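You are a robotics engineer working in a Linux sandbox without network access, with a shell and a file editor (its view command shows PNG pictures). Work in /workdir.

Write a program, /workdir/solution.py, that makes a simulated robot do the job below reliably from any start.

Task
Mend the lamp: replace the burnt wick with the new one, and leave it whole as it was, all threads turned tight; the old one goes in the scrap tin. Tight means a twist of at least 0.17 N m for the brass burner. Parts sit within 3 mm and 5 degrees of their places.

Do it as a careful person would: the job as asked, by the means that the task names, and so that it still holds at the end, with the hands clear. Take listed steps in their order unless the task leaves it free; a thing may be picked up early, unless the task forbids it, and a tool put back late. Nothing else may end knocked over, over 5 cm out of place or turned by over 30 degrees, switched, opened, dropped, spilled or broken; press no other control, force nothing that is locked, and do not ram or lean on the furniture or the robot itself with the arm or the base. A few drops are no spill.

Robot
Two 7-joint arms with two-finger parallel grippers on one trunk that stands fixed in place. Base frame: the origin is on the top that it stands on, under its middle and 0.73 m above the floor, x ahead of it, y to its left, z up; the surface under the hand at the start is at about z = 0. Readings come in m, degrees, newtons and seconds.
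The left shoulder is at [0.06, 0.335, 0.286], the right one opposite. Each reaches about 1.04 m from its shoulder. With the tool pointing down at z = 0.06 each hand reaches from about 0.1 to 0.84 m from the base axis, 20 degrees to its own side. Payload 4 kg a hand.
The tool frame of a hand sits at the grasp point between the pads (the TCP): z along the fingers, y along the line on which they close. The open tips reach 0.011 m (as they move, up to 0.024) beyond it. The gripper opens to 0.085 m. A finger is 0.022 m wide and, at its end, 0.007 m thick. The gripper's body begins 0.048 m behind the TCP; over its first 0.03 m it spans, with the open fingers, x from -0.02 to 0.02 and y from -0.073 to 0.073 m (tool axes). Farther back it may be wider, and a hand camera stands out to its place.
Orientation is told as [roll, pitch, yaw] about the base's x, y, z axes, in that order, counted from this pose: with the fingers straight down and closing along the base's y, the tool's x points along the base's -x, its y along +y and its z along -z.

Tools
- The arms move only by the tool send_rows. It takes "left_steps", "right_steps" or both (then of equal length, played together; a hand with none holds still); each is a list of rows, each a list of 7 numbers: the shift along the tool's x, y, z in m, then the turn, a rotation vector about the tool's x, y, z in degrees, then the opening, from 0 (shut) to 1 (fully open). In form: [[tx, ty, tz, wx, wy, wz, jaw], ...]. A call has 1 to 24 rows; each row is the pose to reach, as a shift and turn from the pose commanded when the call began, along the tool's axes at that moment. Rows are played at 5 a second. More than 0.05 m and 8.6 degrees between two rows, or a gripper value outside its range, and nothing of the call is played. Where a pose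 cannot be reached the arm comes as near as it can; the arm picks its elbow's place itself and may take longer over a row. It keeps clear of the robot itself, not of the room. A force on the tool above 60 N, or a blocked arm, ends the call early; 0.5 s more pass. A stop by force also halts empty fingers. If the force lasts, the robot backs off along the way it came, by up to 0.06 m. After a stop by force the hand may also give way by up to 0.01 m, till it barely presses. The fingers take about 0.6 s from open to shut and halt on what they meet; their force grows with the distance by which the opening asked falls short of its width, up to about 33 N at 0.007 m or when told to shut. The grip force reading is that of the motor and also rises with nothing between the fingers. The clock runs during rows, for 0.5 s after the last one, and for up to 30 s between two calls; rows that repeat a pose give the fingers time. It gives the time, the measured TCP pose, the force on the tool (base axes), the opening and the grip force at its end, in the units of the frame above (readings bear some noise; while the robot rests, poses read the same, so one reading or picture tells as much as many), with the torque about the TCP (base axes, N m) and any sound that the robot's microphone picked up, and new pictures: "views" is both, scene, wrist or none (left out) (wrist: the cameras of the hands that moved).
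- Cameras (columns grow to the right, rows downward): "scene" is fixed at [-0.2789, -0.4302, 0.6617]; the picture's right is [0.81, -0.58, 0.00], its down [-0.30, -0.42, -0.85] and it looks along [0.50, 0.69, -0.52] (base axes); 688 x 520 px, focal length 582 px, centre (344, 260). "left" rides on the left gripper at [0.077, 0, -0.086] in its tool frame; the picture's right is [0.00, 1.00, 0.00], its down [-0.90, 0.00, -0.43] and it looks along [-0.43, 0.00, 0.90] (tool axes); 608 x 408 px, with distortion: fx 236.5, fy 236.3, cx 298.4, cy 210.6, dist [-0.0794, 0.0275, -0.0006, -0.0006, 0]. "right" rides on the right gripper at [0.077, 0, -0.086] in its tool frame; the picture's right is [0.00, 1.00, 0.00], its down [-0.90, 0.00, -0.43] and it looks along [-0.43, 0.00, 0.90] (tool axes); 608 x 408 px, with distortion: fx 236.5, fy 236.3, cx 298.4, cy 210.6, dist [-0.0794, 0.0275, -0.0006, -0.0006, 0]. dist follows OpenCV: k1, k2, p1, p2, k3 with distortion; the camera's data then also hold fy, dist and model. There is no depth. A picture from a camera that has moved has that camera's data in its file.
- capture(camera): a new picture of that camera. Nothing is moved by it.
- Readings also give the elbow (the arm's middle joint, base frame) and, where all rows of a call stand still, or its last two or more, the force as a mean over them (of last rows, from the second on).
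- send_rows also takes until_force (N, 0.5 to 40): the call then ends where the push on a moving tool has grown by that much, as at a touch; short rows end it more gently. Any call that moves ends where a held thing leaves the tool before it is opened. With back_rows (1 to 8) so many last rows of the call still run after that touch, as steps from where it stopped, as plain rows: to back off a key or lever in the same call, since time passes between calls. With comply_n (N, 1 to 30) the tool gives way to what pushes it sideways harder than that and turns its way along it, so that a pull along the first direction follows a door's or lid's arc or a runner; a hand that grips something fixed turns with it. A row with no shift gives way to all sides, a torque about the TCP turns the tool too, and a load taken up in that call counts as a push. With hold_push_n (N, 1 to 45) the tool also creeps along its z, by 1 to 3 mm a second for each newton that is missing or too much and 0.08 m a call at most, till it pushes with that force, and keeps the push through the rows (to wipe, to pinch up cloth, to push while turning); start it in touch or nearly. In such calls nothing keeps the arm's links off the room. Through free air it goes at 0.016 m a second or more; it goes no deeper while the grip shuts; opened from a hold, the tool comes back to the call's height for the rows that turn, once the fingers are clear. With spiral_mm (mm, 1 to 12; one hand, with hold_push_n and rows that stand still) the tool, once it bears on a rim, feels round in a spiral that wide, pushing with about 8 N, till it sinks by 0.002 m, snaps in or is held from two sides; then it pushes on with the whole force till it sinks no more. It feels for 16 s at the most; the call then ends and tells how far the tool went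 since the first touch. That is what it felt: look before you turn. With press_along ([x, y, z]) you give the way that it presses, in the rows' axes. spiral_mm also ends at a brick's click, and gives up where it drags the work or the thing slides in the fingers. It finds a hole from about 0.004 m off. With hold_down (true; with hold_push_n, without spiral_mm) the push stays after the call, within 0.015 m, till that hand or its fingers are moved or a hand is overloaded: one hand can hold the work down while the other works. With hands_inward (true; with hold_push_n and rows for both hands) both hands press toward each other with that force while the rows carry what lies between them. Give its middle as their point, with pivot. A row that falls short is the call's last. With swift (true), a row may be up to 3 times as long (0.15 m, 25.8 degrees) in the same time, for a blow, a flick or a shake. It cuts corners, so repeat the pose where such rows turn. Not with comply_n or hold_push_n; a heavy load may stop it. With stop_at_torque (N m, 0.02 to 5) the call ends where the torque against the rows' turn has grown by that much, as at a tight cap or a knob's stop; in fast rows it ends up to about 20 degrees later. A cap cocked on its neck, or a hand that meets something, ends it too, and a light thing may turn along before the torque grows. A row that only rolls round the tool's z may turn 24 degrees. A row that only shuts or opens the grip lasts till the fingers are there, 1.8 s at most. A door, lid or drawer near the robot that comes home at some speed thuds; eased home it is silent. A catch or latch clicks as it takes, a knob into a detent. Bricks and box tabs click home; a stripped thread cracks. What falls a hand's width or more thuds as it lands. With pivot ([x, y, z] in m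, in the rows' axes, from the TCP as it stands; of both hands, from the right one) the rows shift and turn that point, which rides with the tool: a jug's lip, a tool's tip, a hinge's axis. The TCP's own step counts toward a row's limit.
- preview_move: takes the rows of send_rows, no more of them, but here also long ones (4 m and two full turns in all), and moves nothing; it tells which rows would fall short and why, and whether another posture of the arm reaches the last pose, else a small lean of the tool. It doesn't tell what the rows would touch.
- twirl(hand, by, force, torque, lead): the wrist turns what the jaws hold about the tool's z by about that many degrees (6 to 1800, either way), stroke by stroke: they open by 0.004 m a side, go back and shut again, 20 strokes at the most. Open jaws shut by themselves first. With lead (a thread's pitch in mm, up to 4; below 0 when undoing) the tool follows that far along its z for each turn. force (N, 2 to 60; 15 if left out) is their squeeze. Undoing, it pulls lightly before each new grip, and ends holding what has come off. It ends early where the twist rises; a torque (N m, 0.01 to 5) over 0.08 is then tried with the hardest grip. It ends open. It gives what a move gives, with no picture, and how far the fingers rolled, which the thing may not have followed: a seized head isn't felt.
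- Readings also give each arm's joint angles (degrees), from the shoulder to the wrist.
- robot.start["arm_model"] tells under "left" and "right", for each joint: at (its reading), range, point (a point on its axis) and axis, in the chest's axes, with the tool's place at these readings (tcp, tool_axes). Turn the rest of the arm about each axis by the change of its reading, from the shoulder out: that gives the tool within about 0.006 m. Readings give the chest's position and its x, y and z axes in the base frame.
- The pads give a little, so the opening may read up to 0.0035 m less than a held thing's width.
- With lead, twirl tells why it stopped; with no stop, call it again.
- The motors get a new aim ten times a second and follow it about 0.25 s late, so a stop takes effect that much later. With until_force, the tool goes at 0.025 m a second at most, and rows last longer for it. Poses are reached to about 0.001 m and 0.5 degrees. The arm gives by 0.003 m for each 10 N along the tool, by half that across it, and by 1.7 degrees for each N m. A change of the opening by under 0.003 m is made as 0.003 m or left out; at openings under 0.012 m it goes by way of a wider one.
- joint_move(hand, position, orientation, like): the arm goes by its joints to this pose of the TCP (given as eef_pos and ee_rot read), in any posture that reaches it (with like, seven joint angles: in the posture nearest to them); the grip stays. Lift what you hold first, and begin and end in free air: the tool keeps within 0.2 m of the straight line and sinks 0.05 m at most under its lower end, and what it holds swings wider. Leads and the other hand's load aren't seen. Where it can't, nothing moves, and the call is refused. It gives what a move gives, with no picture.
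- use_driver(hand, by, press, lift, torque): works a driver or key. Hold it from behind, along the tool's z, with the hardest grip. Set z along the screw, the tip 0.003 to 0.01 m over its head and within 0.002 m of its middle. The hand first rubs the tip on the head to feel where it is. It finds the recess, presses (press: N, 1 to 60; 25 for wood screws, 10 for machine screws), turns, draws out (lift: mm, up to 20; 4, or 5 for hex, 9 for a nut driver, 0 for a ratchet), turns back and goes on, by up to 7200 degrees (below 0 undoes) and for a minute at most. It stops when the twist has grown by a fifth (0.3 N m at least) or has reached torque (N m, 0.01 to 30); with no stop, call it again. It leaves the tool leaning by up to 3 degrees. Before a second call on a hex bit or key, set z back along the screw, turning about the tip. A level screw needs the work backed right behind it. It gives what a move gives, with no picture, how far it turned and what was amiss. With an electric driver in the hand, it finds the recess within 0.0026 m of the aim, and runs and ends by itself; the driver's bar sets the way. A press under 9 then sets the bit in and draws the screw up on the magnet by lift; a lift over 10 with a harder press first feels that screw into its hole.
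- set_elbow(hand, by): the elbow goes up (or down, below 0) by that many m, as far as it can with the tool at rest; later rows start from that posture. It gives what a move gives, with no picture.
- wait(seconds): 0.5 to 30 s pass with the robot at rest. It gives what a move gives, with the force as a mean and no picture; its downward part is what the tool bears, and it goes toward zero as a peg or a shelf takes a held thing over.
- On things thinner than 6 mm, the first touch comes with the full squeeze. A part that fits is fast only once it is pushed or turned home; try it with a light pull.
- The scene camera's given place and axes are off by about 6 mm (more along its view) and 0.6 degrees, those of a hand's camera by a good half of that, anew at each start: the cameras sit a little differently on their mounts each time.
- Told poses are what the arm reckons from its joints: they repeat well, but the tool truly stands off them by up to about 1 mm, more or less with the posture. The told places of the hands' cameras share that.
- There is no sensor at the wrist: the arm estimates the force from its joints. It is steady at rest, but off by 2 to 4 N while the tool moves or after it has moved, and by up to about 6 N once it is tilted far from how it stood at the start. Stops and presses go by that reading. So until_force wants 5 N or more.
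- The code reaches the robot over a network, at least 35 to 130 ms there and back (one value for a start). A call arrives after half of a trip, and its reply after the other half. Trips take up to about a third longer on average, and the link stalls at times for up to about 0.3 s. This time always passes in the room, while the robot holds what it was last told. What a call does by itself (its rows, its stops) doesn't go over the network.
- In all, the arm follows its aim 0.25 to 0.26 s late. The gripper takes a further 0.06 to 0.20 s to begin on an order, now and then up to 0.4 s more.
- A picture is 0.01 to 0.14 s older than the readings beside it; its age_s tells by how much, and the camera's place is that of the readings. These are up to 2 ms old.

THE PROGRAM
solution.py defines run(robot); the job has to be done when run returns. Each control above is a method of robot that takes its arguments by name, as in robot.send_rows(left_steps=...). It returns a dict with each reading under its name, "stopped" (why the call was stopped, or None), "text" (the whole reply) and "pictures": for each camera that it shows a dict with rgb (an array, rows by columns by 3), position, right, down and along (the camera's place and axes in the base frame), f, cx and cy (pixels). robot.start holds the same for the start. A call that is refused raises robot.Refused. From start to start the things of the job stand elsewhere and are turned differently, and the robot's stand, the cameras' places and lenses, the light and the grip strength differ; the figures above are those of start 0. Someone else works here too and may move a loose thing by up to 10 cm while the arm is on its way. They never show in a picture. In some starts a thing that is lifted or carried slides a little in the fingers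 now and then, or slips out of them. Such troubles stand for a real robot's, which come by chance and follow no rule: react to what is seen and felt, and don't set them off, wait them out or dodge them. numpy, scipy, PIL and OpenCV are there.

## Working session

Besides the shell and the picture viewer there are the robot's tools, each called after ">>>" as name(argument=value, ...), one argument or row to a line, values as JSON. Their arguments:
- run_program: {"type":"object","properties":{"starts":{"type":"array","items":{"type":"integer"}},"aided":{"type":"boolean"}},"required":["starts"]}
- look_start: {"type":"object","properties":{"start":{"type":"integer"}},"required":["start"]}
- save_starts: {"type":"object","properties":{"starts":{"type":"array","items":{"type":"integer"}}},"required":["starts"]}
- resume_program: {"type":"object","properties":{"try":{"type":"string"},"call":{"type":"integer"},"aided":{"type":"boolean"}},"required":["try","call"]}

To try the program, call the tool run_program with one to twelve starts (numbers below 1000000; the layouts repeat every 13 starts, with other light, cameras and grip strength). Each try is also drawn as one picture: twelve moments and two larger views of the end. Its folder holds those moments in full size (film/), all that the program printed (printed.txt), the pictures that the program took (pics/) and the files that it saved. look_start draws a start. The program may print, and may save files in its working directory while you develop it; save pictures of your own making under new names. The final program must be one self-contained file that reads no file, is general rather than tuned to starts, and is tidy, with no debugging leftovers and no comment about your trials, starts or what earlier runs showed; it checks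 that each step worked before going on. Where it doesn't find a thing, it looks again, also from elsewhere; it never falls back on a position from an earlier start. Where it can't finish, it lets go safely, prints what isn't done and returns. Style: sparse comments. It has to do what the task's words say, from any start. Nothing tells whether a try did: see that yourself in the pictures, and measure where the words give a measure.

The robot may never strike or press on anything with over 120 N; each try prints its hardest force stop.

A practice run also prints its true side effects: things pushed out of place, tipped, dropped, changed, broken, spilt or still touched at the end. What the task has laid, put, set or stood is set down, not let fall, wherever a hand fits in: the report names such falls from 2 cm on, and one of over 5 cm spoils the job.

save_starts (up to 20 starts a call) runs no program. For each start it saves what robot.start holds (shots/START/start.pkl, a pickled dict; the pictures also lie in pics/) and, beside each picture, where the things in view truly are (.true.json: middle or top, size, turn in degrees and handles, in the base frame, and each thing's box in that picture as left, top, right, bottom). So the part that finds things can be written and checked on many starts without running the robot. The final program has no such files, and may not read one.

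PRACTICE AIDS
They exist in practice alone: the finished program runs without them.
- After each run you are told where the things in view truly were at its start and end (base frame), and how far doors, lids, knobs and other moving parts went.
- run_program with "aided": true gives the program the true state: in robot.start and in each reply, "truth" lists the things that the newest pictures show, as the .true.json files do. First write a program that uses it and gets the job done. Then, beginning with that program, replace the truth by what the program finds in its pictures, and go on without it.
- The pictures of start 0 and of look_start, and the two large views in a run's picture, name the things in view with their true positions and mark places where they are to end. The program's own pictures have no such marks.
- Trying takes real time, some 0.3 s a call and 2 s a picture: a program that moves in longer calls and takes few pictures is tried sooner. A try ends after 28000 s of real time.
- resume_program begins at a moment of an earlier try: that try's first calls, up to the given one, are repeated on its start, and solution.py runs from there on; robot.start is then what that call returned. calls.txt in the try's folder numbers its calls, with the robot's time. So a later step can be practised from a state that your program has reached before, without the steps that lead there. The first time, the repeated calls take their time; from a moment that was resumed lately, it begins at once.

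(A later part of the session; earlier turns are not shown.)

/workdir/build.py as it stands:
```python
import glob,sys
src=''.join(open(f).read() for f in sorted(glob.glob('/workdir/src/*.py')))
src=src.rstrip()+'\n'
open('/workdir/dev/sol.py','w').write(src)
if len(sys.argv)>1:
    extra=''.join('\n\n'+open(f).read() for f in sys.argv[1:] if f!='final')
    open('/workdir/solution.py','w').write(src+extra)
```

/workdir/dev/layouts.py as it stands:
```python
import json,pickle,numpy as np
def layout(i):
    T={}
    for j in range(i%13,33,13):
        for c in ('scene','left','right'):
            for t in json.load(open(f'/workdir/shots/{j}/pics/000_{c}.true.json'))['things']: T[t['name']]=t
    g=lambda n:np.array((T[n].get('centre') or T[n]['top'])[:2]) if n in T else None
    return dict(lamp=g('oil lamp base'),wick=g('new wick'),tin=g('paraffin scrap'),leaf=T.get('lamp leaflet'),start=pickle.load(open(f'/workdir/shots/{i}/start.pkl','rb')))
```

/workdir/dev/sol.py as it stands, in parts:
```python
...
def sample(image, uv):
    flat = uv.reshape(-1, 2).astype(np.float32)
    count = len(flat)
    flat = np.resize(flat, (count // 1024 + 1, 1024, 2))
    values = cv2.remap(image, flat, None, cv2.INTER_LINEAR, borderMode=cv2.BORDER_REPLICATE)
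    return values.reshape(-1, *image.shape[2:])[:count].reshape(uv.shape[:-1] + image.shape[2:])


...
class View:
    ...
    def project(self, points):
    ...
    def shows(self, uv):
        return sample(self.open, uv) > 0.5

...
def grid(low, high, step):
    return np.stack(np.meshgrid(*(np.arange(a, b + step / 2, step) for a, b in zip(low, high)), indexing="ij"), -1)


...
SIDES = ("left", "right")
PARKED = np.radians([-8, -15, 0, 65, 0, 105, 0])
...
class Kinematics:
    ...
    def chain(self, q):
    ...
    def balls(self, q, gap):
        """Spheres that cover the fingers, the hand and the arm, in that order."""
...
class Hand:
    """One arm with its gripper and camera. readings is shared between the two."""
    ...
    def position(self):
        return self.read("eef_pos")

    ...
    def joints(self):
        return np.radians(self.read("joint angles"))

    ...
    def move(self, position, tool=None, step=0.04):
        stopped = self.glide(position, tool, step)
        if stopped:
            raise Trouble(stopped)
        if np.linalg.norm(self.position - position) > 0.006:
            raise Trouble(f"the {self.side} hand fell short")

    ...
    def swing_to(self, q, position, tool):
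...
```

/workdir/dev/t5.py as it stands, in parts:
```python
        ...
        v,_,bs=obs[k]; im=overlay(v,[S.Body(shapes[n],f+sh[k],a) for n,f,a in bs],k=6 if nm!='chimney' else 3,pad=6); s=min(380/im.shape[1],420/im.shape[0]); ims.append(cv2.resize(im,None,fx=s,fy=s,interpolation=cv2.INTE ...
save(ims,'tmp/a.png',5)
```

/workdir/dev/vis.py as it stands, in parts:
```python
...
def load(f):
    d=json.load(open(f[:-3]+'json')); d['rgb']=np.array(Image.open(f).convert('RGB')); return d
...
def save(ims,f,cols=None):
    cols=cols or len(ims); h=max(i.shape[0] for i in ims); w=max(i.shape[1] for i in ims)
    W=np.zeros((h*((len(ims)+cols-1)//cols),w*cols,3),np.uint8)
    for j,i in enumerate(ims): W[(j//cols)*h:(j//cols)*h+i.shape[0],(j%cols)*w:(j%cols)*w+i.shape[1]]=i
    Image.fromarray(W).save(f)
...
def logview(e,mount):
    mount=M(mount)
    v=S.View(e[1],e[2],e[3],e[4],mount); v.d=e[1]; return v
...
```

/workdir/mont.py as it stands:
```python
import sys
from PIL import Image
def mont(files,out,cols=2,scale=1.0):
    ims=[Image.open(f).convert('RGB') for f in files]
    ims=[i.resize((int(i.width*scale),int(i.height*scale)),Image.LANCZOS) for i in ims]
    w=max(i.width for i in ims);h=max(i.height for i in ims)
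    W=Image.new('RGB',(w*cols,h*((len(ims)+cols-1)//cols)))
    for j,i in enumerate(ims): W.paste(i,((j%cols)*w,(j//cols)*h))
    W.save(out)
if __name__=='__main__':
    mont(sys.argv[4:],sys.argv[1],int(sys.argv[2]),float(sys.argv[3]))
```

>>> run_program(
  starts=[0,1,2,3,4,5,6,7,8,9,11,12],
)

```text
start 0: the program crashed; ended at 12 s after 3 calls; force stops 0; side effects: none; picture: runs/013_start0/film.png
truly, at the start (base frame, m): oil lamp base middle [0.122, 0.166, 0.081], turned -65.0 degrees; new wick middle [0.242, 0.047, 0.023], turned 43.0 degrees; glass chimney middle [0.122, 0.166, 0.203], turned -65.0 degrees; brass burner middle [0.122, 0.166, 0.135], turned -65.0 degrees; burnt wick middle [0.122, 0.166, 0.143], turned -65.0 degrees; paraffin scrap top [0.193, -0.07, 0.004], turned -56.0 degrees; lamp leaflet middle [0.454, 0.276, 0.133], turned -99.0 degrees
truly, at the end (base frame, m): oil lamp base middle [0.122, 0.166, 0.081], turned -65.0 degrees; new wick middle [0.242, 0.047, 0.023], turned 43.0 degrees; glass chimney middle [0.122, 0.166, 0.203], turned -65.0 degrees; brass burner middle [0.122, 0.166, 0.135], turned -65.0 degrees; burnt wick middle [0.122, 0.166, 0.143], turned -65.0 degrees; paraffin scrap top [0.193, -0.07, 0.004], turned -56.0 degrees
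park True [0.3209 0.3659 0.6142] 8.5 [ -6. -15.   1.  65.   1. 105.  -1.]
Traceback (most recent call last):
  File "solution.py", line 813, in run
    park(h); snap(h,'park')
    ~~~~^^^
  File "solution.py", line 810, in park
    _,_,p,T=h.arm.chain(PARKED[None]); t=rd['clock']; print('park',h.swing_to(PARKED,p[0],T[0]),h.position,round(rd['clock']-t,1),np.degrees(h.joints).round(0))
                                                                   ~~~~~~~~~~^^^^^^^^^^^^^^^^^^
  File "solution.py", line 785, in swing_to
    raise Trouble(stopped)
<run_path>.Trouble: stopped (right hand): the arm was blocked; the commanded pose is now the measured one

start 1: the program crashed; ended at 12 s after 3 calls; force stops 0; side effects: none; picture: runs/013_start1/film.png
truly, at the start (base frame, m): oil lamp base middle [0.245, 0.257, 0.081], turned -136.0 degrees; new wick middle [0.128, 0.081, 0.023], turned 145.0 degrees; glass chimney middle [0.245, 0.257, 0.203], turned -136.0 degrees; brass burner middle [0.245, 0.257, 0.135], turned -136.0 degrees; burnt wick middle [0.245, 0.257, 0.143], turned -136.0 degrees; paraffin scrap top [0.054, 0.191, 0.004], turned -69.0 degrees; lamp leaflet middle [0.342, 0.64, 0.133], turned -109.0 degrees
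truly, at the end (base frame, m): oil lamp base middle [0.245, 0.257, 0.081], turned -136.0 degrees; new wick middle [0.128, 0.081, 0.023], turned 145.0 degrees; glass chimney middle [0.245, 0.257, 0.203], turned -136.0 degrees; brass burner middle [0.245, 0.257, 0.135], turned -136.0 degrees; burnt wick middle [0.245, 0.257, 0.143], turned -136.0 degrees; paraffin scrap top [0.054, 0.191, 0.004], turned -69.0 degrees
park True [0.3204 0.3651 0.614 ] 8.5 [ -7. -15.   1.  65.   0. 105.  -0.]
Traceback (most recent call last):
  File "solution.py", line 813, in run
    park(h); snap(h,'park')
    ~~~~^^^
  File "solution.py", line 810, in park
    _,_,p,T=h.arm.chain(PARKED[None]); t=rd['clock']; print('park',h.swing_to(PARKED,p[0],T[0]),h.position,round(rd['clock']-t,1),np.degrees(h.joints).round(0))
                                                                   ~~~~~~~~~~^^^^^^^^^^^^^^^^^^
  File "solution.py", line 785, in swing_to
    raise Trouble(stopped)
<run_path>.Trouble: stopped (right hand): the arm was blocked; the commanded pose is now the measured one

start 2: the program ran to its end; ended at 54 s after 18 calls; force stops 0; side effects: none; picture: runs/013_start2/film.png
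truly, at the start (base frame, m): oil lamp base middle [0.13, 0.139, 0.081], turned -127.0 degrees; new wick middle [0.169, -0.094, 0.023], turned -83.0 degrees; glass chimney middle [0.13, 0.139, 0.203], turned -127.0 degrees; brass burner middle [0.13, 0.139, 0.135], turned -127.0 degrees; burnt wick middle [0.13, 0.139, 0.143], turned -127.0 degrees; paraffin scrap top [0.135, -0.2, 0.004], turned -96.0 degrees; lamp leaflet middle [0.449, 0.289, 0.133], turned -105.0 degrees
truly, at the end (base frame, m): oil lamp base middle [0.13, 0.139, 0.081], turned -127.0 degrees; new wick middle [0.169, -0.094, 0.023], turned -83.0 degrees; glass chimney middle [0.13, 0.139, 0.203], turned -127.0 degrees; brass burner middle [0.13, 0.139, 0.135], turned -127.0 degrees; burnt wick middle [0.13, 0.139, 0.143], turned -127.0 degrees; paraffin scrap top [0.135, -0.2, 0.004], turned -96.0 degrees
park True [0.3206 0.3654 0.6139] 8.4 [ -7. -15.   1.  65.  -0. 105.  -0.]
park True [ 0.3195 -0.3657  0.6138] 7.4 [ -6. -15.   1.  65.   0. 105.  -0.]
left [0.22 0.16 0.42] 0 True 0.14 dt 6.6 [105. -18.  39.  96.  11.  97. 114.]
left [0.19 0.14 0.42] 90 True 0.07 dt 4.9 [ 56. -11.   0.  96.   0.  96.  35.]
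left [0.28 0.1  0.42] 150 True 0.04 dt 3.4 [ 65.   0.  19.  86.   0.  94. -16.]
park True [0.3205 0.3655 0.6142] 4.3 [ -8. -15.   0.  65.  -0. 105.   0.]
right [ 0.22 -0.16  0.42] 0 True 0.14 dt 6.5 [105. -18.  39.  96.  11.  97. 114.]
right [ 0.19 -0.14  0.42] -90 True 0.07 dt 4.9 [ 54. -11.  -1.  96.  -0.  96.  35.]
right [ 0.28 -0.1   0.42] -150 True 0.04 dt 3.4 [ 63.   0.  17.  86.  -0.  94. -16.]
park True [ 0.3204 -0.3653  0.6138] 4.1 [ -8. -15.   0.  65.  -0. 105.   0.]

start 3: the program crashed; ended at 12 s after 3 calls; force stops 0; side effects: none; picture: runs/013_start3/film.png
truly, at the start (base frame, m): oil lamp base middle [0.172, 0.213, 0.081], turned -99.0 degrees; new wick middle [0.137, 0.011, 0.023], turned -180.0 degrees; glass chimney middle [0.172, 0.213, 0.203], turned -99.0 degrees; brass burner middle [0.172, 0.213, 0.135], turned -99.0 degrees; burnt wick middle [0.172, 0.213, 0.143], turned -99.0 degrees; paraffin scrap top [0.135, -0.2, 0.004], turned -96.0 degrees; lamp leaflet middle [0.439, 0.427, 0.133], turned -95.0 degrees
truly, at the end (base frame, m): oil lamp base middle [0.172, 0.213, 0.081], turned -99.0 degrees; new wick middle [0.137, 0.011, 0.023], turned -180.0 degrees; glass chimney middle [0.172, 0.213, 0.203], turned -99.0 degrees; brass burner middle [0.172, 0.213, 0.135], turned -99.0 degrees; burnt wick middle [0.172, 0.213, 0.143], turned -99.0 degrees; paraffin scrap top [0.135, -0.2, 0.004], turned -96.0 degrees
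park True [0.3197 0.3652 0.6135] 9.0 [ -6. -15.   1.  65.   1. 105.  -1.]
Traceback (most recent call last):
  File "solution.py", line 813, in run
    park(h); snap(h,'park')
    ~~~~^^^
  File "solution.py", line 810, in park
    _,_,p,T=h.arm.chain(PARKED[None]); t=rd['clock']; print('park',h.swing_to(PARKED,p[0],T[0]),h.position,round(rd['clock']-t,1),np.degrees(h.joints).round(0))
                                                                   ~~~~~~~~~~^^^^^^^^^^^^^^^^^^
  File "solution.py", line 785, in swing_to
    raise Trouble(stopped)
<run_path>.Trouble: stopped (right hand): the arm was blocked; the commanded pose is now the measured one

start 4: the program ran to its end; ended at 54 s after 18 calls; force stops 0; side effects: none; picture: runs/013_start4/film.png
truly, at the start (base frame, m): oil lamp base middle [0.151, 0.041, 0.081], turned 136.0 degrees; new wick middle [0.039, 0.216, 0.023], turned -168.0 degrees; glass chimney middle [0.151, 0.041, 0.203], turned 136.0 degrees; brass burner middle [0.151, 0.041, 0.135], turned 136.0 degrees; burnt wick middle [0.151, 0.041, 0.143], turned 136.0 degrees; paraffin scrap top [0.226, 0.296, 0.004], turned -112.0 degrees
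truly, at the end (base frame, m): oil lamp base middle [0.151, 0.041, 0.081], turned 136.0 degrees; new wick middle [0.039, 0.216, 0.023], turned -168.0 degrees; glass chimney middle [0.151, 0.041, 0.203], turned 136.0 degrees; brass burner middle [0.151, 0.041, 0.135], turned 136.0 degrees; burnt wick middle [0.151, 0.041, 0.143], turned 136.0 degrees; paraffin scrap top [0.226, 0.296, 0.004], turned -112.0 degrees
park True [0.3198 0.3651 0.6142] 8.4 [ -6. -15.   1.  65.   1. 105.  -1.]
park True [ 0.3203 -0.3654  0.6144] 7.4 [ -6. -15.   1.  65.   1. 105.  -1.]
left [0.22 0.16 0.42] 0 True 0.13 dt 6.7 [105. -18.  39.  96.  11.  97. 114.]
left [0.19 0.14 0.42] 90 True 0.07 dt 4.9 [ 56. -11.   0.  96.   0.  96.  35.]
left [0.28 0.1  0.42] 150 True 0.04 dt 3.4 [ 62.   0.  16.  85.   0.  94. -16.]
park True [0.32   0.3655 0.6138] 4.0 [ -8. -15.   0.  65.  -0. 105.   0.]
right [ 0.22 -0.16  0.42] 0 True 0.13 dt 6.6 [105. -18.  39.  96.  11.  97. 114.]
right [ 0.19 -0.14  0.42] -90 True 0.07 dt 4.9 [ 56. -11.   0.  96.   0.  96.  34.]
right [ 0.28 -0.1   0.42] -150 True 0.04 dt 3.5 [ 63.   0.  17.  86.  -0.  94. -16.]
park True [ 0.3197 -0.3654  0.6143] 4.0 [ -7. -15.   0.  65.   0. 105.  -0.]

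start 5: the program ran to its end; ended at 54 s after 18 calls; force stops 0; side effects: none; picture: runs/013_start5/film.png
truly, at the start (base frame, m): oil lamp base middle [0.176, 0.165, 0.081], turned -95.0 degrees; new wick middle [0.161, 0.056, 0.023], turned -25.0 degrees; glass chimney middle [0.176, 0.165, 0.203], turned -95.0 degrees; brass burner middle [0.176, 0.165, 0.135], turned -95.0 degrees; burnt wick middle [0.176, 0.165, 0.143], turned -95.0 degrees; paraffin scrap top [0.135, -0.1, 0.004], turned -96.0 degrees; lamp leaflet middle [0.41, 0.438, 0.133], turned -77.0 degrees
truly, at the end (base frame, m): oil lamp base middle [0.176, 0.165, 0.081], turned -95.0 degrees; new wick middle [0.161, 0.056, 0.023], turned -25.0 degrees; glass chimney middle [0.176, 0.165, 0.203], turned -95.0 degrees; brass burner middle [0.176, 0.165, 0.135], turned -95.0 degrees; burnt wick middle [0.176, 0.165, 0.143], turned -95.0 degrees; paraffin scrap top [0.135, -0.1, 0.004], turned -96.0 degrees
park True [0.3203 0.365  0.6135] 8.3 [ -6. -15.   1.  65.   1. 105.  -1.]
park True [ 0.3203 -0.365   0.6137] 7.5 [ -7. -15.   0.  65.   1. 105.  -1.]
left [0.22 0.16 0.42] 0 True 0.13 dt 6.7 [104. -18.  38.  96.  11.  97. 114.]
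left [0.19 0.14 0.42] 90 True 0.07 dt 4.9 [ 54. -11.  -1.  96.  -0.  96.  35.]
left [0.28 0.1  0.42] 150 True 0.04 dt 3.4 [ 64.   0.  18.  86.  -0.  94. -16.]
park True [0.32   0.3652 0.6139] 4.1 [ -7. -15.   1.  65.   0. 105.  -0.]
right [ 0.22 -0.16  0.42] 0 True 0.13 dt 6.5 [105. -17.  39.  96.  11.  97. 114.]
right [ 0.19 -0.14  0.42] -90 True 0.07 dt 4.9 [ 55. -12.   0.  96.   0.  96.  35.]
right [ 0.28 -0.1   0.42] -150 True 0.04 dt 3.4 [ 62.   0.  16.  86.  -0.  94. -16.]
park True [ 0.3204 -0.3654  0.6141] 4.0 [ -8. -15.   0.  65.   0. 105.  -0.]

start 6: the program ran to its end; ended at 54 s after 18 calls; force stops 0; side effects: none; picture: runs/013_start6/film.png
truly, at the start (base frame, m): oil lamp base middle [0.019, -0.15, 0.081], turned 45.0 degrees; new wick middle [0.147, -0.03, 0.023], turned -10.0 degrees; glass chimney middle [0.019, -0.15, 0.203], turned 45.0 degrees; brass burner middle [0.019, -0.15, 0.135], turned 45.0 degrees; burnt wick middle [0.019, -0.15, 0.143], turned 45.0 degrees; paraffin scrap top [0.015, 0.15, 0.004], turned 84.0 degrees
truly, at the end (base frame, m): oil lamp base middle [0.019, -0.15, 0.081], turned 45.0 degrees; new wick middle [0.147, -0.03, 0.023], turned -10.0 degrees; glass chimney middle [0.019, -0.15, 0.203], turned 45.0 degrees; brass burner middle [0.019, -0.15, 0.135], turned 45.0 degrees; burnt wick middle [0.019, -0.15, 0.143], turned 45.0 degrees; paraffin scrap top [0.015, 0.15, 0.004], turned 84.0 degrees
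park True [0.3204 0.365  0.614 ] 7.5 [ -7. -15.   1.  65.   0. 105.  -0.]
park True [ 0.3205 -0.3652  0.6138] 8.9 [ -8. -15.   0.  65.   0. 105.  -0.]
left [0.22 0.16 0.42] 0 True 0.13 dt 6.5 [104. -18.  39.  96.  11.  97. 115.]
left [0.19 0.14 0.42] 90 True 0.07 dt 4.9 [ 55. -11.  -0.  96.   0.  96.  35.]
left [0.28 0.1  0.42] 150 True 0.04 dt 3.4 [ 61.   0.  15.  86.  -0.  94. -16.]
park True [0.3198 0.3658 0.614 ] 3.9 [ -8. -15.   0.  65.  -0. 105.  -0.]
right [ 0.22 -0.16  0.42] 0 True 0.14 dt 6.5 [105. -18.  39.  96.  11.  97. 114.]
right [ 0.19 -0.14  0.42] -90 True 0.07 dt 4.8 [ 55. -12.   0.  96.   0.  96.  35.]
right [ 0.28 -0.1   0.42] -150 True 0.04 dt 3.5 [ 64.   0.  18.  86.   0.  94. -16.]
park True [ 0.3197 -0.3655  0.6142] 4.0 [ -7. -15.   0.  65.   0. 105.   0.]

start 7: the program ran to its end; ended at 53 s after 18 calls; force stops 0; side effects: none; picture: runs/013_start7/film.png
truly, at the start (base frame, m): oil lamp base middle [0.208, 0.181, 0.081], turned -126.0 degrees; new wick middle [0.016, 0.131, 0.023], turned -67.0 degrees; glass chimney middle [0.208, 0.181, 0.203], turned -126.0 degrees; brass burner middle [0.208, 0.181, 0.135], turned -126.0 degrees; burnt wick middle [0.208, 0.181, 0.143], turned -126.0 degrees; paraffin scrap top [0.135, -0.1, 0.004], turned -96.0 degrees; lamp leaflet middle [0.304, 0.513, 0.133], turned -76.0 degrees; scrap tin middle [0.135, -0.1, 0.013], turned -96.0 degrees
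truly, at the end (base frame, m): oil lamp base middle [0.208, 0.181, 0.081], turned -126.0 degrees; new wick middle [0.016, 0.131, 0.023], turned -67.0 degrees; glass chimney middle [0.208, 0.181, 0.203], turned -126.0 degrees; brass burner middle [0.208, 0.181, 0.135], turned -126.0 degrees; burnt wick middle [0.208, 0.181, 0.143], turned -126.0 degrees; paraffin scrap top [0.135, -0.1, 0.004], turned -96.0 degrees
park True [0.3202 0.3653 0.614 ] 8.4 [ -9. -15.  -0.  65.  -0. 105.   0.]
park True [ 0.3203 -0.3653  0.6135] 7.4 [ -8. -15.   0.  65.   0. 105.  -0.]
left [0.22 0.16 0.42] 0 True 0.14 dt 6.6 [105. -17.  39.  96.  11.  97. 114.]
left [0.19 0.14 0.42] 90 True 0.07 dt 4.8 [ 53. -11.  -2.  96.  -0.  96.  35.]
left [0.28 0.1  0.42] 150 True 0.04 dt 3.4 [ 64.   0.  18.  86.  -0.  94. -16.]
park True [0.3203 0.3651 0.6142] 4.0 [ -8. -15.   0.  65.   0. 105.  -0.]
right [ 0.22 -0.16  0.42] 0 True 0.13 dt 6.5 [105. -18.  39.  96.  11.  97. 114.]
right [ 0.19 -0.14  0.42] -90 True 0.07 dt 4.8 [ 56. -11.   0.  96.   0.  96.  34.]
right [ 0.28 -0.1   0.42] -150 True 0.04 dt 3.4 [ 64.   0.  18.  86.  -0.  94. -15.]
park True [ 0.3203 -0.3648  0.6133] 4.0 [ -7. -15.   0.  65.  -0. 105.  -0.]

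start 8: the program ran to its end; ended at 54 s after 18 calls; force stops 0; side effects: none; picture: runs/013_start8/film.png
truly, at the start (base frame, m): oil lamp base middle [0.142, 0.189, 0.081], turned -93.0 degrees; glass chimney middle [0.142, 0.189, 0.203], turned -93.0 degrees; brass burner middle [0.142, 0.189, 0.135], turned -93.0 degrees; burnt wick middle [0.142, 0.189, 0.143], turned -93.0 degrees; paraffin scrap top [0.135, -0.1, 0.004], turned -96.0 degrees; lamp leaflet middle [0.453, 0.419, 0.133], turned -105.0 degrees
truly, at the end (base frame, m): oil lamp base middle [0.142, 0.189, 0.081], turned -93.0 degrees; new wick middle [0.084, 0.009, 0.023], turned 12.0 degrees; glass chimney middle [0.142, 0.189, 0.203], turned -93.0 degrees; brass burner middle [0.142, 0.189, 0.135], turned -93.0 degrees; burnt wick middle [0.142, 0.189, 0.143], turned -93.0 degrees; paraffin scrap top [0.135, -0.1, 0.004], turned -96.0 degrees
park True [0.3204 0.3654 0.6137] 8.7 [ -7. -15.   0.  65.   0. 105.  -0.]
park True [ 0.3204 -0.3653  0.6139] 7.8 [ -6. -15.   1.  65.   1. 105.  -1.]
left [0.22 0.16 0.42] 0 True 0.13 dt 6.6 [105. -18.  39.  96.  11.  97. 114.]
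left [0.19 0.14 0.42] 90 True 0.07 dt 4.9 [ 54. -11.  -1.  96.  -0.  96.  35.]
left [0.28 0.1  0.42] 150 True 0.04 dt 3.5 [ 63.   0.  18.  86.  -0.  94. -16.]
park True [0.3204 0.3653 0.614 ] 4.0 [ -8. -15.   0.  65.   0. 105.  -0.]
right [ 0.22 -0.16  0.42] 0 True 0.14 dt 6.6 [105. -18.  39.  96.  11.  97. 114.]
right [ 0.19 -0.14  0.42] -90 True 0.07 dt 4.8 [ 55. -11.   0.  96.   0.  96.  35.]
right [ 0.28 -0.1   0.42] -150 True 0.04 dt 3.5 [ 61.   0.  15.  86.  -0.  94. -16.]
park True [ 0.3203 -0.3655  0.6139] 4.0 [ -7. -15.   0.  65.   0. 105.  -0.]

start 9: the program ran to its end; ended at 54 s after 18 calls; force stops 0; side effects: none; picture: runs/013_start9/film.png
truly, at the start (base frame, m): oil lamp base middle [0.153, 0.079, 0.081], turned -129.0 degrees; new wick middle [0.048, -0.164, 0.023], turned -17.0 degrees; glass chimney middle [0.153, 0.079, 0.203], turned -129.0 degrees; brass burner middle [0.153, 0.079, 0.135], turned -129.0 degrees; burnt wick middle [0.153, 0.079, 0.143], turned -129.0 degrees; paraffin scrap top [0.178, -0.177, 0.004], turned -7.0 degrees; lamp leaflet middle [0.458, 0.258, 0.133], turned -84.0 degrees
truly, at the end (base frame, m): oil lamp base middle [0.153, 0.079, 0.081], turned -129.0 degrees; new wick middle [0.048, -0.164, 0.023], turned -17.0 degrees; glass chimney middle [0.153, 0.079, 0.203], turned -129.0 degrees; brass burner middle [0.153, 0.079, 0.135], turned -129.0 degrees; burnt wick middle [0.153, 0.079, 0.143], turned -129.0 degrees; paraffin scrap top [0.178, -0.177, 0.004], turned -7.0 degrees
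park True [0.3199 0.3653 0.614 ] 8.6 [ -8. -15.   0.  65.  -0. 105.   0.]
park True [ 0.3197 -0.3653  0.614 ] 8.3 [ -8. -15.  -0.  65.  -0. 105.   0.]
left [0.22 0.16 0.42] 0 True 0.13 dt 6.5 [105. -18.  39.  96.  11.  97. 114.]
left [0.19 0.14 0.42] 90 True 0.07 dt 4.9 [ 54. -11.  -1.  96.   0.  96.  35.]
left [0.28 0.1  0.42] 150 True 0.04 dt 3.4 [ 62.   0.  16.  86.  -0.  94. -15.]
park True [0.3202 0.3656 0.6144] 3.9 [ -7. -15.   0.  65.   0. 105.  -0.]
right [ 0.22 -0.16  0.42] 0 True 0.13 dt 6.4 [105. -18.  39.  96.  11.  97. 114.]
right [ 0.19 -0.14  0.42] -90 True 0.07 dt 4.9 [ 56. -11.   0.  96.   0.  96.  34.]
right [ 0.28 -0.1   0.42] -150 True 0.04 dt 3.4 [ 61.   0.  15.  86.   0.  94. -16.]
park True [ 0.3195 -0.3651  0.6142] 3.8 [ -7. -15.   0.  65.   0. 105.  -0.]

start 11: the program ran to its end; ended at 54 s after 18 calls; force stops 0; side effects: none; picture: runs/013_start11/film.png
truly, at the start (base frame, m): oil lamp base middle [0.135, 0.187, 0.081], turned -68.0 degrees; new wick middle [0.208, -0.036, 0.023], turned -48.0 degrees; glass chimney middle [0.135, 0.187, 0.203], turned -68.0 degrees; brass burner middle [0.135, 0.187, 0.135], turned -68.0 degrees; burnt wick middle [0.135, 0.187, 0.143], turned -68.0 degrees; paraffin scrap top [0.135, -0.2, 0.004], turned -96.0 degrees; lamp leaflet middle [0.379, 0.278, 0.133], turned -76.0 degrees
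truly, at the end (base frame, m): oil lamp base middle [0.135, 0.187, 0.081], turned -68.0 degrees; new wick middle [0.208, -0.036, 0.023], turned -48.0 degrees; glass chimney middle [0.135, 0.187, 0.203], turned -68.0 degrees; brass burner middle [0.135, 0.187, 0.135], turned -68.0 degrees; burnt wick middle [0.135, 0.187, 0.143], turned -68.0 degrees; paraffin scrap top [0.135, -0.2, 0.004], turned -96.0 degrees
park True [0.3198 0.3653 0.6138] 8.4 [ -7. -15.   1.  65.  -0. 105.   0.]
park True [ 0.32   -0.3647  0.6132] 7.6 [ -6. -15.   1.  65.   1. 105.  -1.]
left [0.22 0.16 0.42] 0 True 0.13 dt 6.6 [105. -18.  39.  96.  11.  97. 114.]
left [0.19 0.14 0.42] 90 True 0.07 dt 4.9 [ 54. -11.  -1.  96.  -0.  96.  35.]
left [0.28 0.1  0.42] 150 True 0.04 dt 3.5 [ 61.   0.  16.  86.  -0.  94. -16.]
park True [0.3199 0.3654 0.614 ] 3.9 [ -7. -15.   0.  65.   0. 105.   0.]
right [ 0.22 -0.16  0.42] 0 True 0.13 dt 6.6 [105. -18.  39.  96.  11.  97. 114.]
right [ 0.19 -0.14  0.42] -90 True 0.07 dt 4.8 [ 56. -12.   0.  96.   0.  96.  35.]
right [ 0.28 -0.1   0.42] -150 True 0.04 dt 3.5 [ 60.   0.  14.  85.  -0.  94. -16.]
park True [ 0.3206 -0.3649  0.6134] 3.9 [ -7. -15.   0.  65.   0. 105.  -0.]

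start 12: the program ran to its end; ended at 53 s after 18 calls; force stops 0; side effects: none; picture: runs/013_start12/film.png
truly, at the start (base frame, m): oil lamp base middle [0.141, 0.033, 0.081], turned -70.0 degrees; new wick middle [0.24, -0.162, 0.023], turned 161.0 degrees; glass chimney middle [0.141, 0.033, 0.203], turned -70.0 degrees; brass burner middle [0.141, 0.033, 0.135], turned -70.0 degrees; burnt wick middle [0.141, 0.033, 0.143], turned -70.0 degrees; paraffin scrap top [0.067, -0.148, 0.004], turned -2.0 degrees; lamp leaflet middle [0.462, 0.258, 0.133], turned -107.0 degrees
truly, at the end (base frame, m): oil lamp base middle [0.141, 0.033, 0.081], turned -70.0 degrees; new wick middle [0.24, -0.162, 0.023], turned 161.0 degrees; glass chimney middle [0.141, 0.033, 0.203], turned -70.0 degrees; brass burner middle [0.141, 0.033, 0.135], turned -70.0 degrees; burnt wick middle [0.141, 0.033, 0.143], turned -70.0 degrees; paraffin scrap top [0.067, -0.148, 0.004], turned -2.0 degrees
park True [0.32   0.365  0.6133] 8.1 [ -8. -15.  -0.  65.   0. 105.   0.]
park True [ 0.3202 -0.3656  0.6143] 7.7 [ -8. -15.  -0.  65.  -0. 105.   0.]
left [0.22 0.16 0.42] 0 True 0.13 dt 6.5 [105. -18.  39.  96.  11.  97. 114.]
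left [0.19 0.14 0.42] 90 True 0.07 dt 4.8 [ 55. -11.  -0.  96.  -0.  96.  35.]
left [0.28 0.1  0.42] 150 True 0.04 dt 3.3 [ 63.   0.  17.  86.  -0.  94. -16.]
park True [0.32   0.3648 0.6137] 3.9 [ -7. -15.   0.  65.   0. 105.  -0.]
right [ 0.22 -0.16  0.42] 0 True 0.14 dt 6.5 [104. -17.  39.  96.  11.  97. 115.]
right [ 0.19 -0.14  0.42] -90 True 0.07 dt 4.8 [ 54. -11.  -1.  96.  -0.  96.  35.]
right [ 0.28 -0.1   0.42] -150 True 0.04 dt 3.3 [ 61.   0.  15.  86.   0.  94. -16.]
park True [ 0.3202 -0.3653  0.6136] 3.8 [ -7. -15.   0.  65.   0. 105.  -0.]
```

```bash
cd /workdir && cat runs/013_start0/calls.txt | cut -c1-400; ls runs/013_start0/film; cat > dev/t4.py <<'EOF'
from vis import *
from layouts import layout
for i in (0,1,3,2,7):
    st=layout(i)['start']; side='right'
    arm=S.Kinematics(st['arm_model'][side],np.array(st['chest position']),np.array(st['chest axes']))
    q0=np.radians(st['right_joint angles']); q=q0+np.linspace(0,1,11)[:,None]*(S.PARKED-q0)
    c,r,tcp,_=arm.balls(q,.085); print(i,(c[...,0]+r).max(1).round(2),tcp[:,0].round(2))
EOF
python3 dev/t4.py
```

```text
1 8.5 s joint_move
2 8.7 s capture
3 11.9 s joint_move
00_0s.png
01_0s.png
02_0s.png
03_9s.png
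04_9s.png
05_9s.png
06_9s.png
07_9s.png
08_9s.png
09_12s.png
10_12s.png
11_12s.png
0 [0.51 0.52 0.53 0.54 0.54 0.53 0.5  0.47 0.45 0.42 0.38] [0.46 0.47 0.48 0.49 0.48 0.47 0.45 0.42 0.39 0.36 0.32]
1 [0.51 0.52 0.54 0.55 0.55 0.53 0.51 0.47 0.45 0.42 0.38] [0.45 0.47 0.49 0.49 0.48 0.47 0.45 0.42 0.39 0.36 0.32]
3 [0.51 0.52 0.53 0.54 0.54 0.53 0.5  0.47 0.45 0.42 0.38] [0.46 0.47 0.48 0.48 0.48 0.46 0.44 0.42 0.39 0.36 0.32]
2 [0.43 0.44 0.46 0.48 0.49 0.48 0.47 0.44 0.43 0.41 0.38] [0.37 0.4  0.41 0.42 0.42 0.42 0.41 0.39 0.37 0.35 0.32]
7 [0.42 0.44 0.47 0.5  0.51 0.5  0.49 0.46 0.44 0.42 0.38] [0.37 0.4  0.42 0.44 0.44 0.44 0.43 0.41 0.38 0.35 0.32]
```

View /workdir/runs/013_start0/film.png

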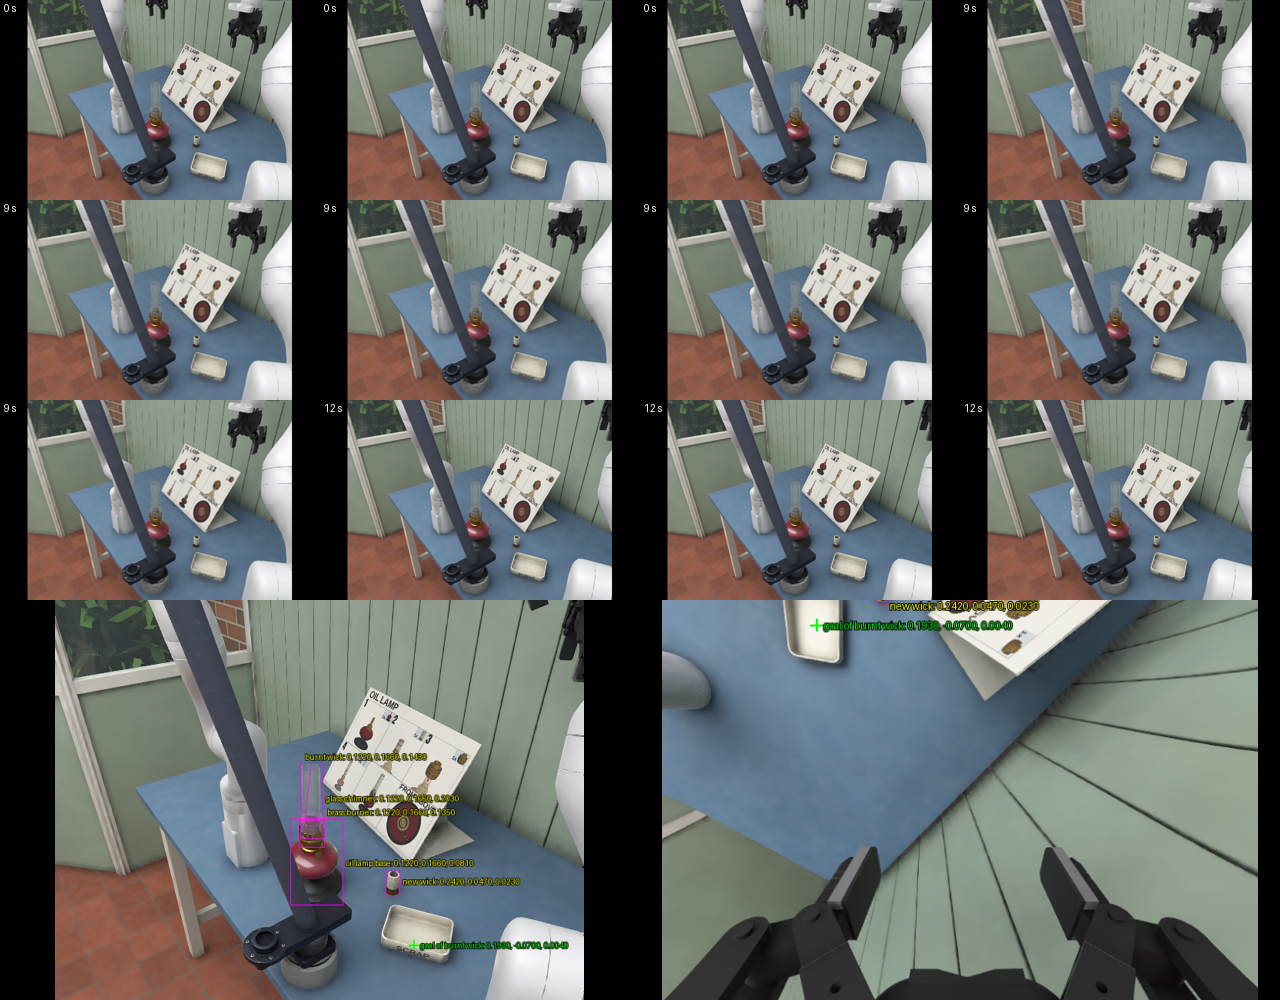

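```bash
cd /workdir && cat > dev/x.py <<'EOF'
def run(robot):
    rd=dict(robot.start); h=Hand(robot,'right',rd); q0=h.joints; print(np.degrees(q0))
    _,_,p,T=h.arm.chain(PARKED[None])
    try: h.swing_to(PARKED,p[0],T[0])
    except Trouble as e: print(e)
    print(rd['text'][:1500]); print((h.joints-q0)/(PARKED-q0)); c,r,_,_=h.arm.balls(h.joints[None],.085); print((c[0,:,0]+r).round(3))
EOF
python3 build.py dev/x.py; cat > dev/t7.py <<'EOF'
from vis import *
import os
ims=[]
for i in (2,4,5,6,7,8,9,11,12):
    log=pickle.load(open(f'runs/013_start{i}/log.pkl','rb')); V=[logview(e,np.zeros(6)) for e in log]
    G=S.grid((-.6,-.9,0),(.9,.9,0),.004)[:,:,0]; acc=[]
    for v in V:
        uv=v.project(G); c=S.sample(v.image,uv); c[~v.shows(uv)]=np.nan; acc.append(c)
    im=np.nan_to_num(np.nanmedian(acc,0)).astype(np.uint8)[::-1,::-1].copy()
    for x in (0,.5,.6): im[int((.9-x)/.004),::4]=255
    for y in (-.5,0,.5): im[::4,int((.9-y)/.004)]=255
    cv2.putText(im,str(i),(5,25),0,.8,(255,255,0),2); ims.append(im)
save(ims,'tmp/a.png',3)
EOF
python3 dev/t7.py 2>/dev/null
```

```text
(no output)
```

>>> run_program(
  starts=[0],
  aided=true,
)

```text
start 0: the program ran to its end; ended at 3 s after 1 calls; force stops 0; side effects: none; picture: runs/014_start0/film.png
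truly, at the start (base frame, m): oil lamp base middle [0.122, 0.166, 0.081], turned -65.0 degrees; new wick middle [0.242, 0.047, 0.023], turned 43.0 degrees; glass chimney middle [0.122, 0.166, 0.203], turned -65.0 degrees; brass burner middle [0.122, 0.166, 0.135], turned -65.0 degrees; burnt wick middle [0.122, 0.166, 0.143], turned -65.0 degrees; paraffin scrap top [0.193, -0.07, 0.004], turned -56.0 degrees; lamp leaflet middle [0.454, 0.276, 0.133], turned -99.0 degrees
truly, at the end (base frame, m): oil lamp base middle [0.122, 0.166, 0.081], turned -65.0 degrees; new wick middle [0.242, 0.047, 0.023], turned 43.0 degrees; glass chimney middle [0.122, 0.166, 0.203], turned -65.0 degrees; brass burner middle [0.122, 0.166, 0.135], turned -65.0 degrees; burnt wick middle [0.122, 0.166, 0.143], turned -65.0 degrees; paraffin scrap top [0.193, -0.07, 0.004], turned -56.0 degrees; lamp leaflet middle [0.454, 0.276, 0.133], turned -99.0 degrees
[ 45.3  35.5   2.5  44.6  -1.4  99.9 136.5]
stopped (right hand): the arm was blocked; the commanded pose is now the measured one
clock: 3.3
left_eef_pos: [0.3572, 0.488, 0.434]
left_ee_rot: [0.0, 0.1, 0.0]
left_wrist_force: [0.1, -0.2, 1.3]
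left_moment: [-0.01, 0.05, -0.03]
left_finger_gap: 0.0851
left_grasp_force: 0.1
left_joint angles: [-5.1, 3.0, 25.1, 80.4, -1.3, 97.0, -150.0]
left_elbow: [0.0841, 0.338, 0.706]
right_eef_pos: [0.4846, -0.0816, 0.4571]
right_ee_rot: [5.8, -0.5, -51.3]
right_wrist_force: [1.0, 0.1, -0.7]
right_moment: [-0.22, 0.06, 0.03]
right_finger_gap: 0.0851
right_grasp_force: 0.0
right_joint angles: [31.1, 22.2, 2.1, 51.2, -1.3, 100.8, 99.3]
right_elbow: [0.1992, -0.253, 0.6752]
the right wrist leant on something, up to 42 N
chest position: [0.0003, -0.0002, 0.2859]
chest axes: [[1.0, -0.0001, -0.0001], [0.0001, 1.0, 0.0001], [0.0001, -0.0001, 1.0]]
hardest press of base, trunk or arm so far: 32 N
stops so far: 1
stopped (right hand): the arm was blocked; the commanded pose is now the measured one
[0.26641651 0.26336634 0.16       0.32352941 0.07142857 0.17647059
 0.27252747]
[0.533 0.539 0.462 0.458 0.543 0.462 0.54  0.466 0.518 0.519 0.452 0.484
 0.445 0.516 0.511 0.511 0.439 0.374 0.314 0.259 0.222 0.19  0.163]
```

View /workdir/tmp/a.png

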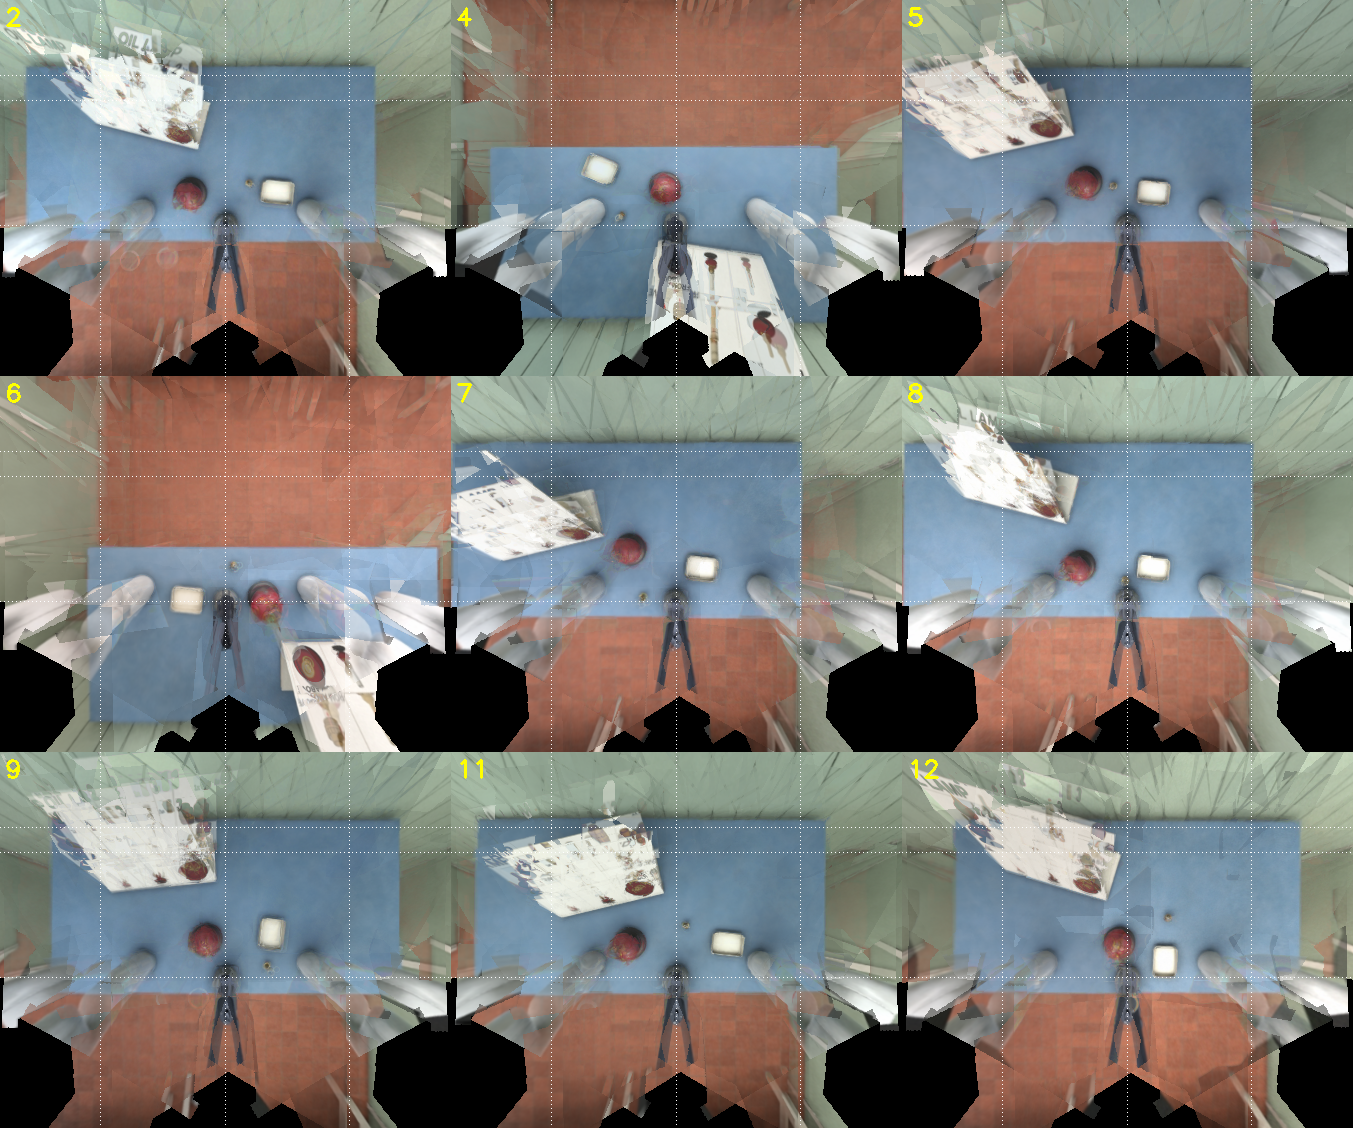

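```bash
cd /workdir && cat > dev/x.py <<'EOF'
def run(robot):
    import pickle
    rd=dict(robot.start); H={s:Hand(robot,s,rd) for s in SIDES}; log=[]
    for h,s in zip(H.values(),(1,-1)):
        h.move(np.array([.3,h.position[1]*.5+.15*s,.45]))
    for h,s in zip(H.values(),(1,-1)):
        for q in ([20,-25,0,85,0,25,170],[20,-25,0,85,0,-5,90],[-8,-15,0,65,0,105,0]):
            q=np.radians(q); _,_,p,T=h.arm.chain(q[None]); print(p.round(2),h.swing_to(q,p[0],T[0]))
            log.append(('x',robot.capture(camera=h.side)['pictures'][h.side],h.position,h.tool,h.gap))
    pickle.dump(log,open('log.pkl','wb'))
EOF
python3 build.py dev/x.py; python3 - <<'EOF'
import sys; sys.path.append('dev')
import sol as S, numpy as np
from layouts import layout
st=layout(0)['start']; arm=S.Kinematics(st['arm_model']['right'],np.array(st['chest position']),np.array(st['chest axes']))
for q in ([20,-25,0,85,0,25,170],[20,-25,0,85,0,-5,90],[50,-25,0,125,0,0,170],[60,-30,0,135,0,-5,170],[40,-35,0,140,0,-5,170]):
    pts,_,p,T=arm.chain(np.radians([q])); print(p.round(2),T[0,:,2].round(2),T[0,:,0].round(2),pts[0,3].round(2))
EOF
```

```text
[[ 0.44 -0.19  0.85]] [0.94 0.34 0.09] [ 0.02  0.19 -0.98] [-0.1  -0.4   0.67]
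[[ 0.39 -0.21  1.  ]] [0.77 0.28 0.57] [-0.34  0.94 -0.  ] [-0.1  -0.4   0.67]
[[0.34 0.01 0.56]] [ 0.63  0.75 -0.17] [-0.24 -0.02 -0.97] [-0.05 -0.47  0.67]
[[0.26 0.02 0.52]] [ 0.49  0.85 -0.17] [-0.24 -0.06 -0.97] [-0.04 -0.52  0.65]
[[ 0.34 -0.09  0.5 ]] [ 0.75  0.63 -0.17] [-0.24  0.02 -0.97] [-0.12 -0.49  0.63]
```

```bash
cd /workdir && cat > dev/x.py <<'EOF'
def run(robot):
    import pickle
    rd=dict(robot.start); H={s:Hand(robot,s,rd) for s in SIDES}; log=[]
    h=H['right']; h.move(np.array([.3,-.15,.45]))
    for q in ([50,-30,0,130,0,5,170],[15,-35,0,135,0,5,170],[25,-35,0,125,0,5,170]):
        q=np.radians(q); _,_,p,T=h.arm.chain(q[None]); print(p.round(2),h.swing_to(q,p[0],T[0]))
        log.append(('x',robot.capture(camera=h.side)['pictures'][h.side],h.position,h.tool,h.gap))
    pickle.dump(log,open('log.pkl','wb'))
EOF
python3 build.py dev/x.py
```

```text
(no output)
```

>>> run_program(
  starts=[0,1],
  aided=true,
)

```text
start 0: the program ran to its end; ended at 12 s after 7 calls; force stops 0; side effects: none; picture: runs/015_start0/film.png
truly, at the start (base frame, m): oil lamp base middle [0.122, 0.166, 0.081], turned -65.0 degrees; new wick middle [0.242, 0.047, 0.023], turned 43.0 degrees; glass chimney middle [0.122, 0.166, 0.203], turned -65.0 degrees; brass burner middle [0.122, 0.166, 0.135], turned -65.0 degrees; burnt wick middle [0.122, 0.166, 0.143], turned -65.0 degrees; paraffin scrap top [0.193, -0.07, 0.004], turned -56.0 degrees; lamp leaflet middle [0.454, 0.276, 0.133], turned -99.0 degrees
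truly, at the end (base frame, m): oil lamp base middle [0.122, 0.166, 0.081], turned -65.0 degrees; new wick middle [0.242, 0.047, 0.023], turned 43.0 degrees; glass chimney middle [0.122, 0.166, 0.203], turned -65.0 degrees; brass burner middle [0.122, 0.166, 0.135], turned -65.0 degrees; burnt wick middle [0.122, 0.166, 0.143], turned -65.0 degrees; paraffin scrap top [0.193, -0.07, 0.004], turned -56.0 degrees; lamp leaflet middle [0.454, 0.276, 0.133], turned -99.0 degrees
[[ 0.32 -0.02  0.52]] True
[[ 0.41 -0.23  0.5 ]] True
[[ 0.41 -0.17  0.6 ]] True

start 1: the program ran to its end; ended at 11 s after 7 calls; force stops 0; side effects: none; picture: runs/015_start1/film.png
truly, at the start (base frame, m): oil lamp base middle [0.245, 0.257, 0.081], turned -136.0 degrees; new wick middle [0.128, 0.081, 0.023], turned 145.0 degrees; glass chimney middle [0.245, 0.257, 0.203], turned -136.0 degrees; brass burner middle [0.245, 0.257, 0.135], turned -136.0 degrees; burnt wick middle [0.245, 0.257, 0.143], turned -136.0 degrees; paraffin scrap top [0.054, 0.191, 0.004], turned -69.0 degrees; lamp leaflet middle [0.342, 0.64, 0.133], turned -109.0 degrees
truly, at the end (base frame, m): oil lamp base middle [0.245, 0.257, 0.081], turned -136.0 degrees; new wick middle [0.128, 0.081, 0.023], turned 145.0 degrees; glass chimney middle [0.245, 0.257, 0.203], turned -136.0 degrees; brass burner middle [0.245, 0.257, 0.135], turned -136.0 degrees; burnt wick middle [0.245, 0.257, 0.143], turned -136.0 degrees; paraffin scrap top [0.054, 0.191, 0.004], turned -69.0 degrees; lamp leaflet middle [0.342, 0.64, 0.133], turned -109.0 degrees
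[[ 0.31 -0.02  0.52]] True
[[ 0.41 -0.23  0.5 ]] True
[[ 0.4  -0.17  0.6 ]] True
```

```bash
cd /workdir && python3 mont.py tmp/a.png 3 1 $(ls runs/015_start0/pics/*_right.png | tail -3) $(ls runs/015_start1/pics/*_right.png | tail -3)
```

```text
(no output)
```

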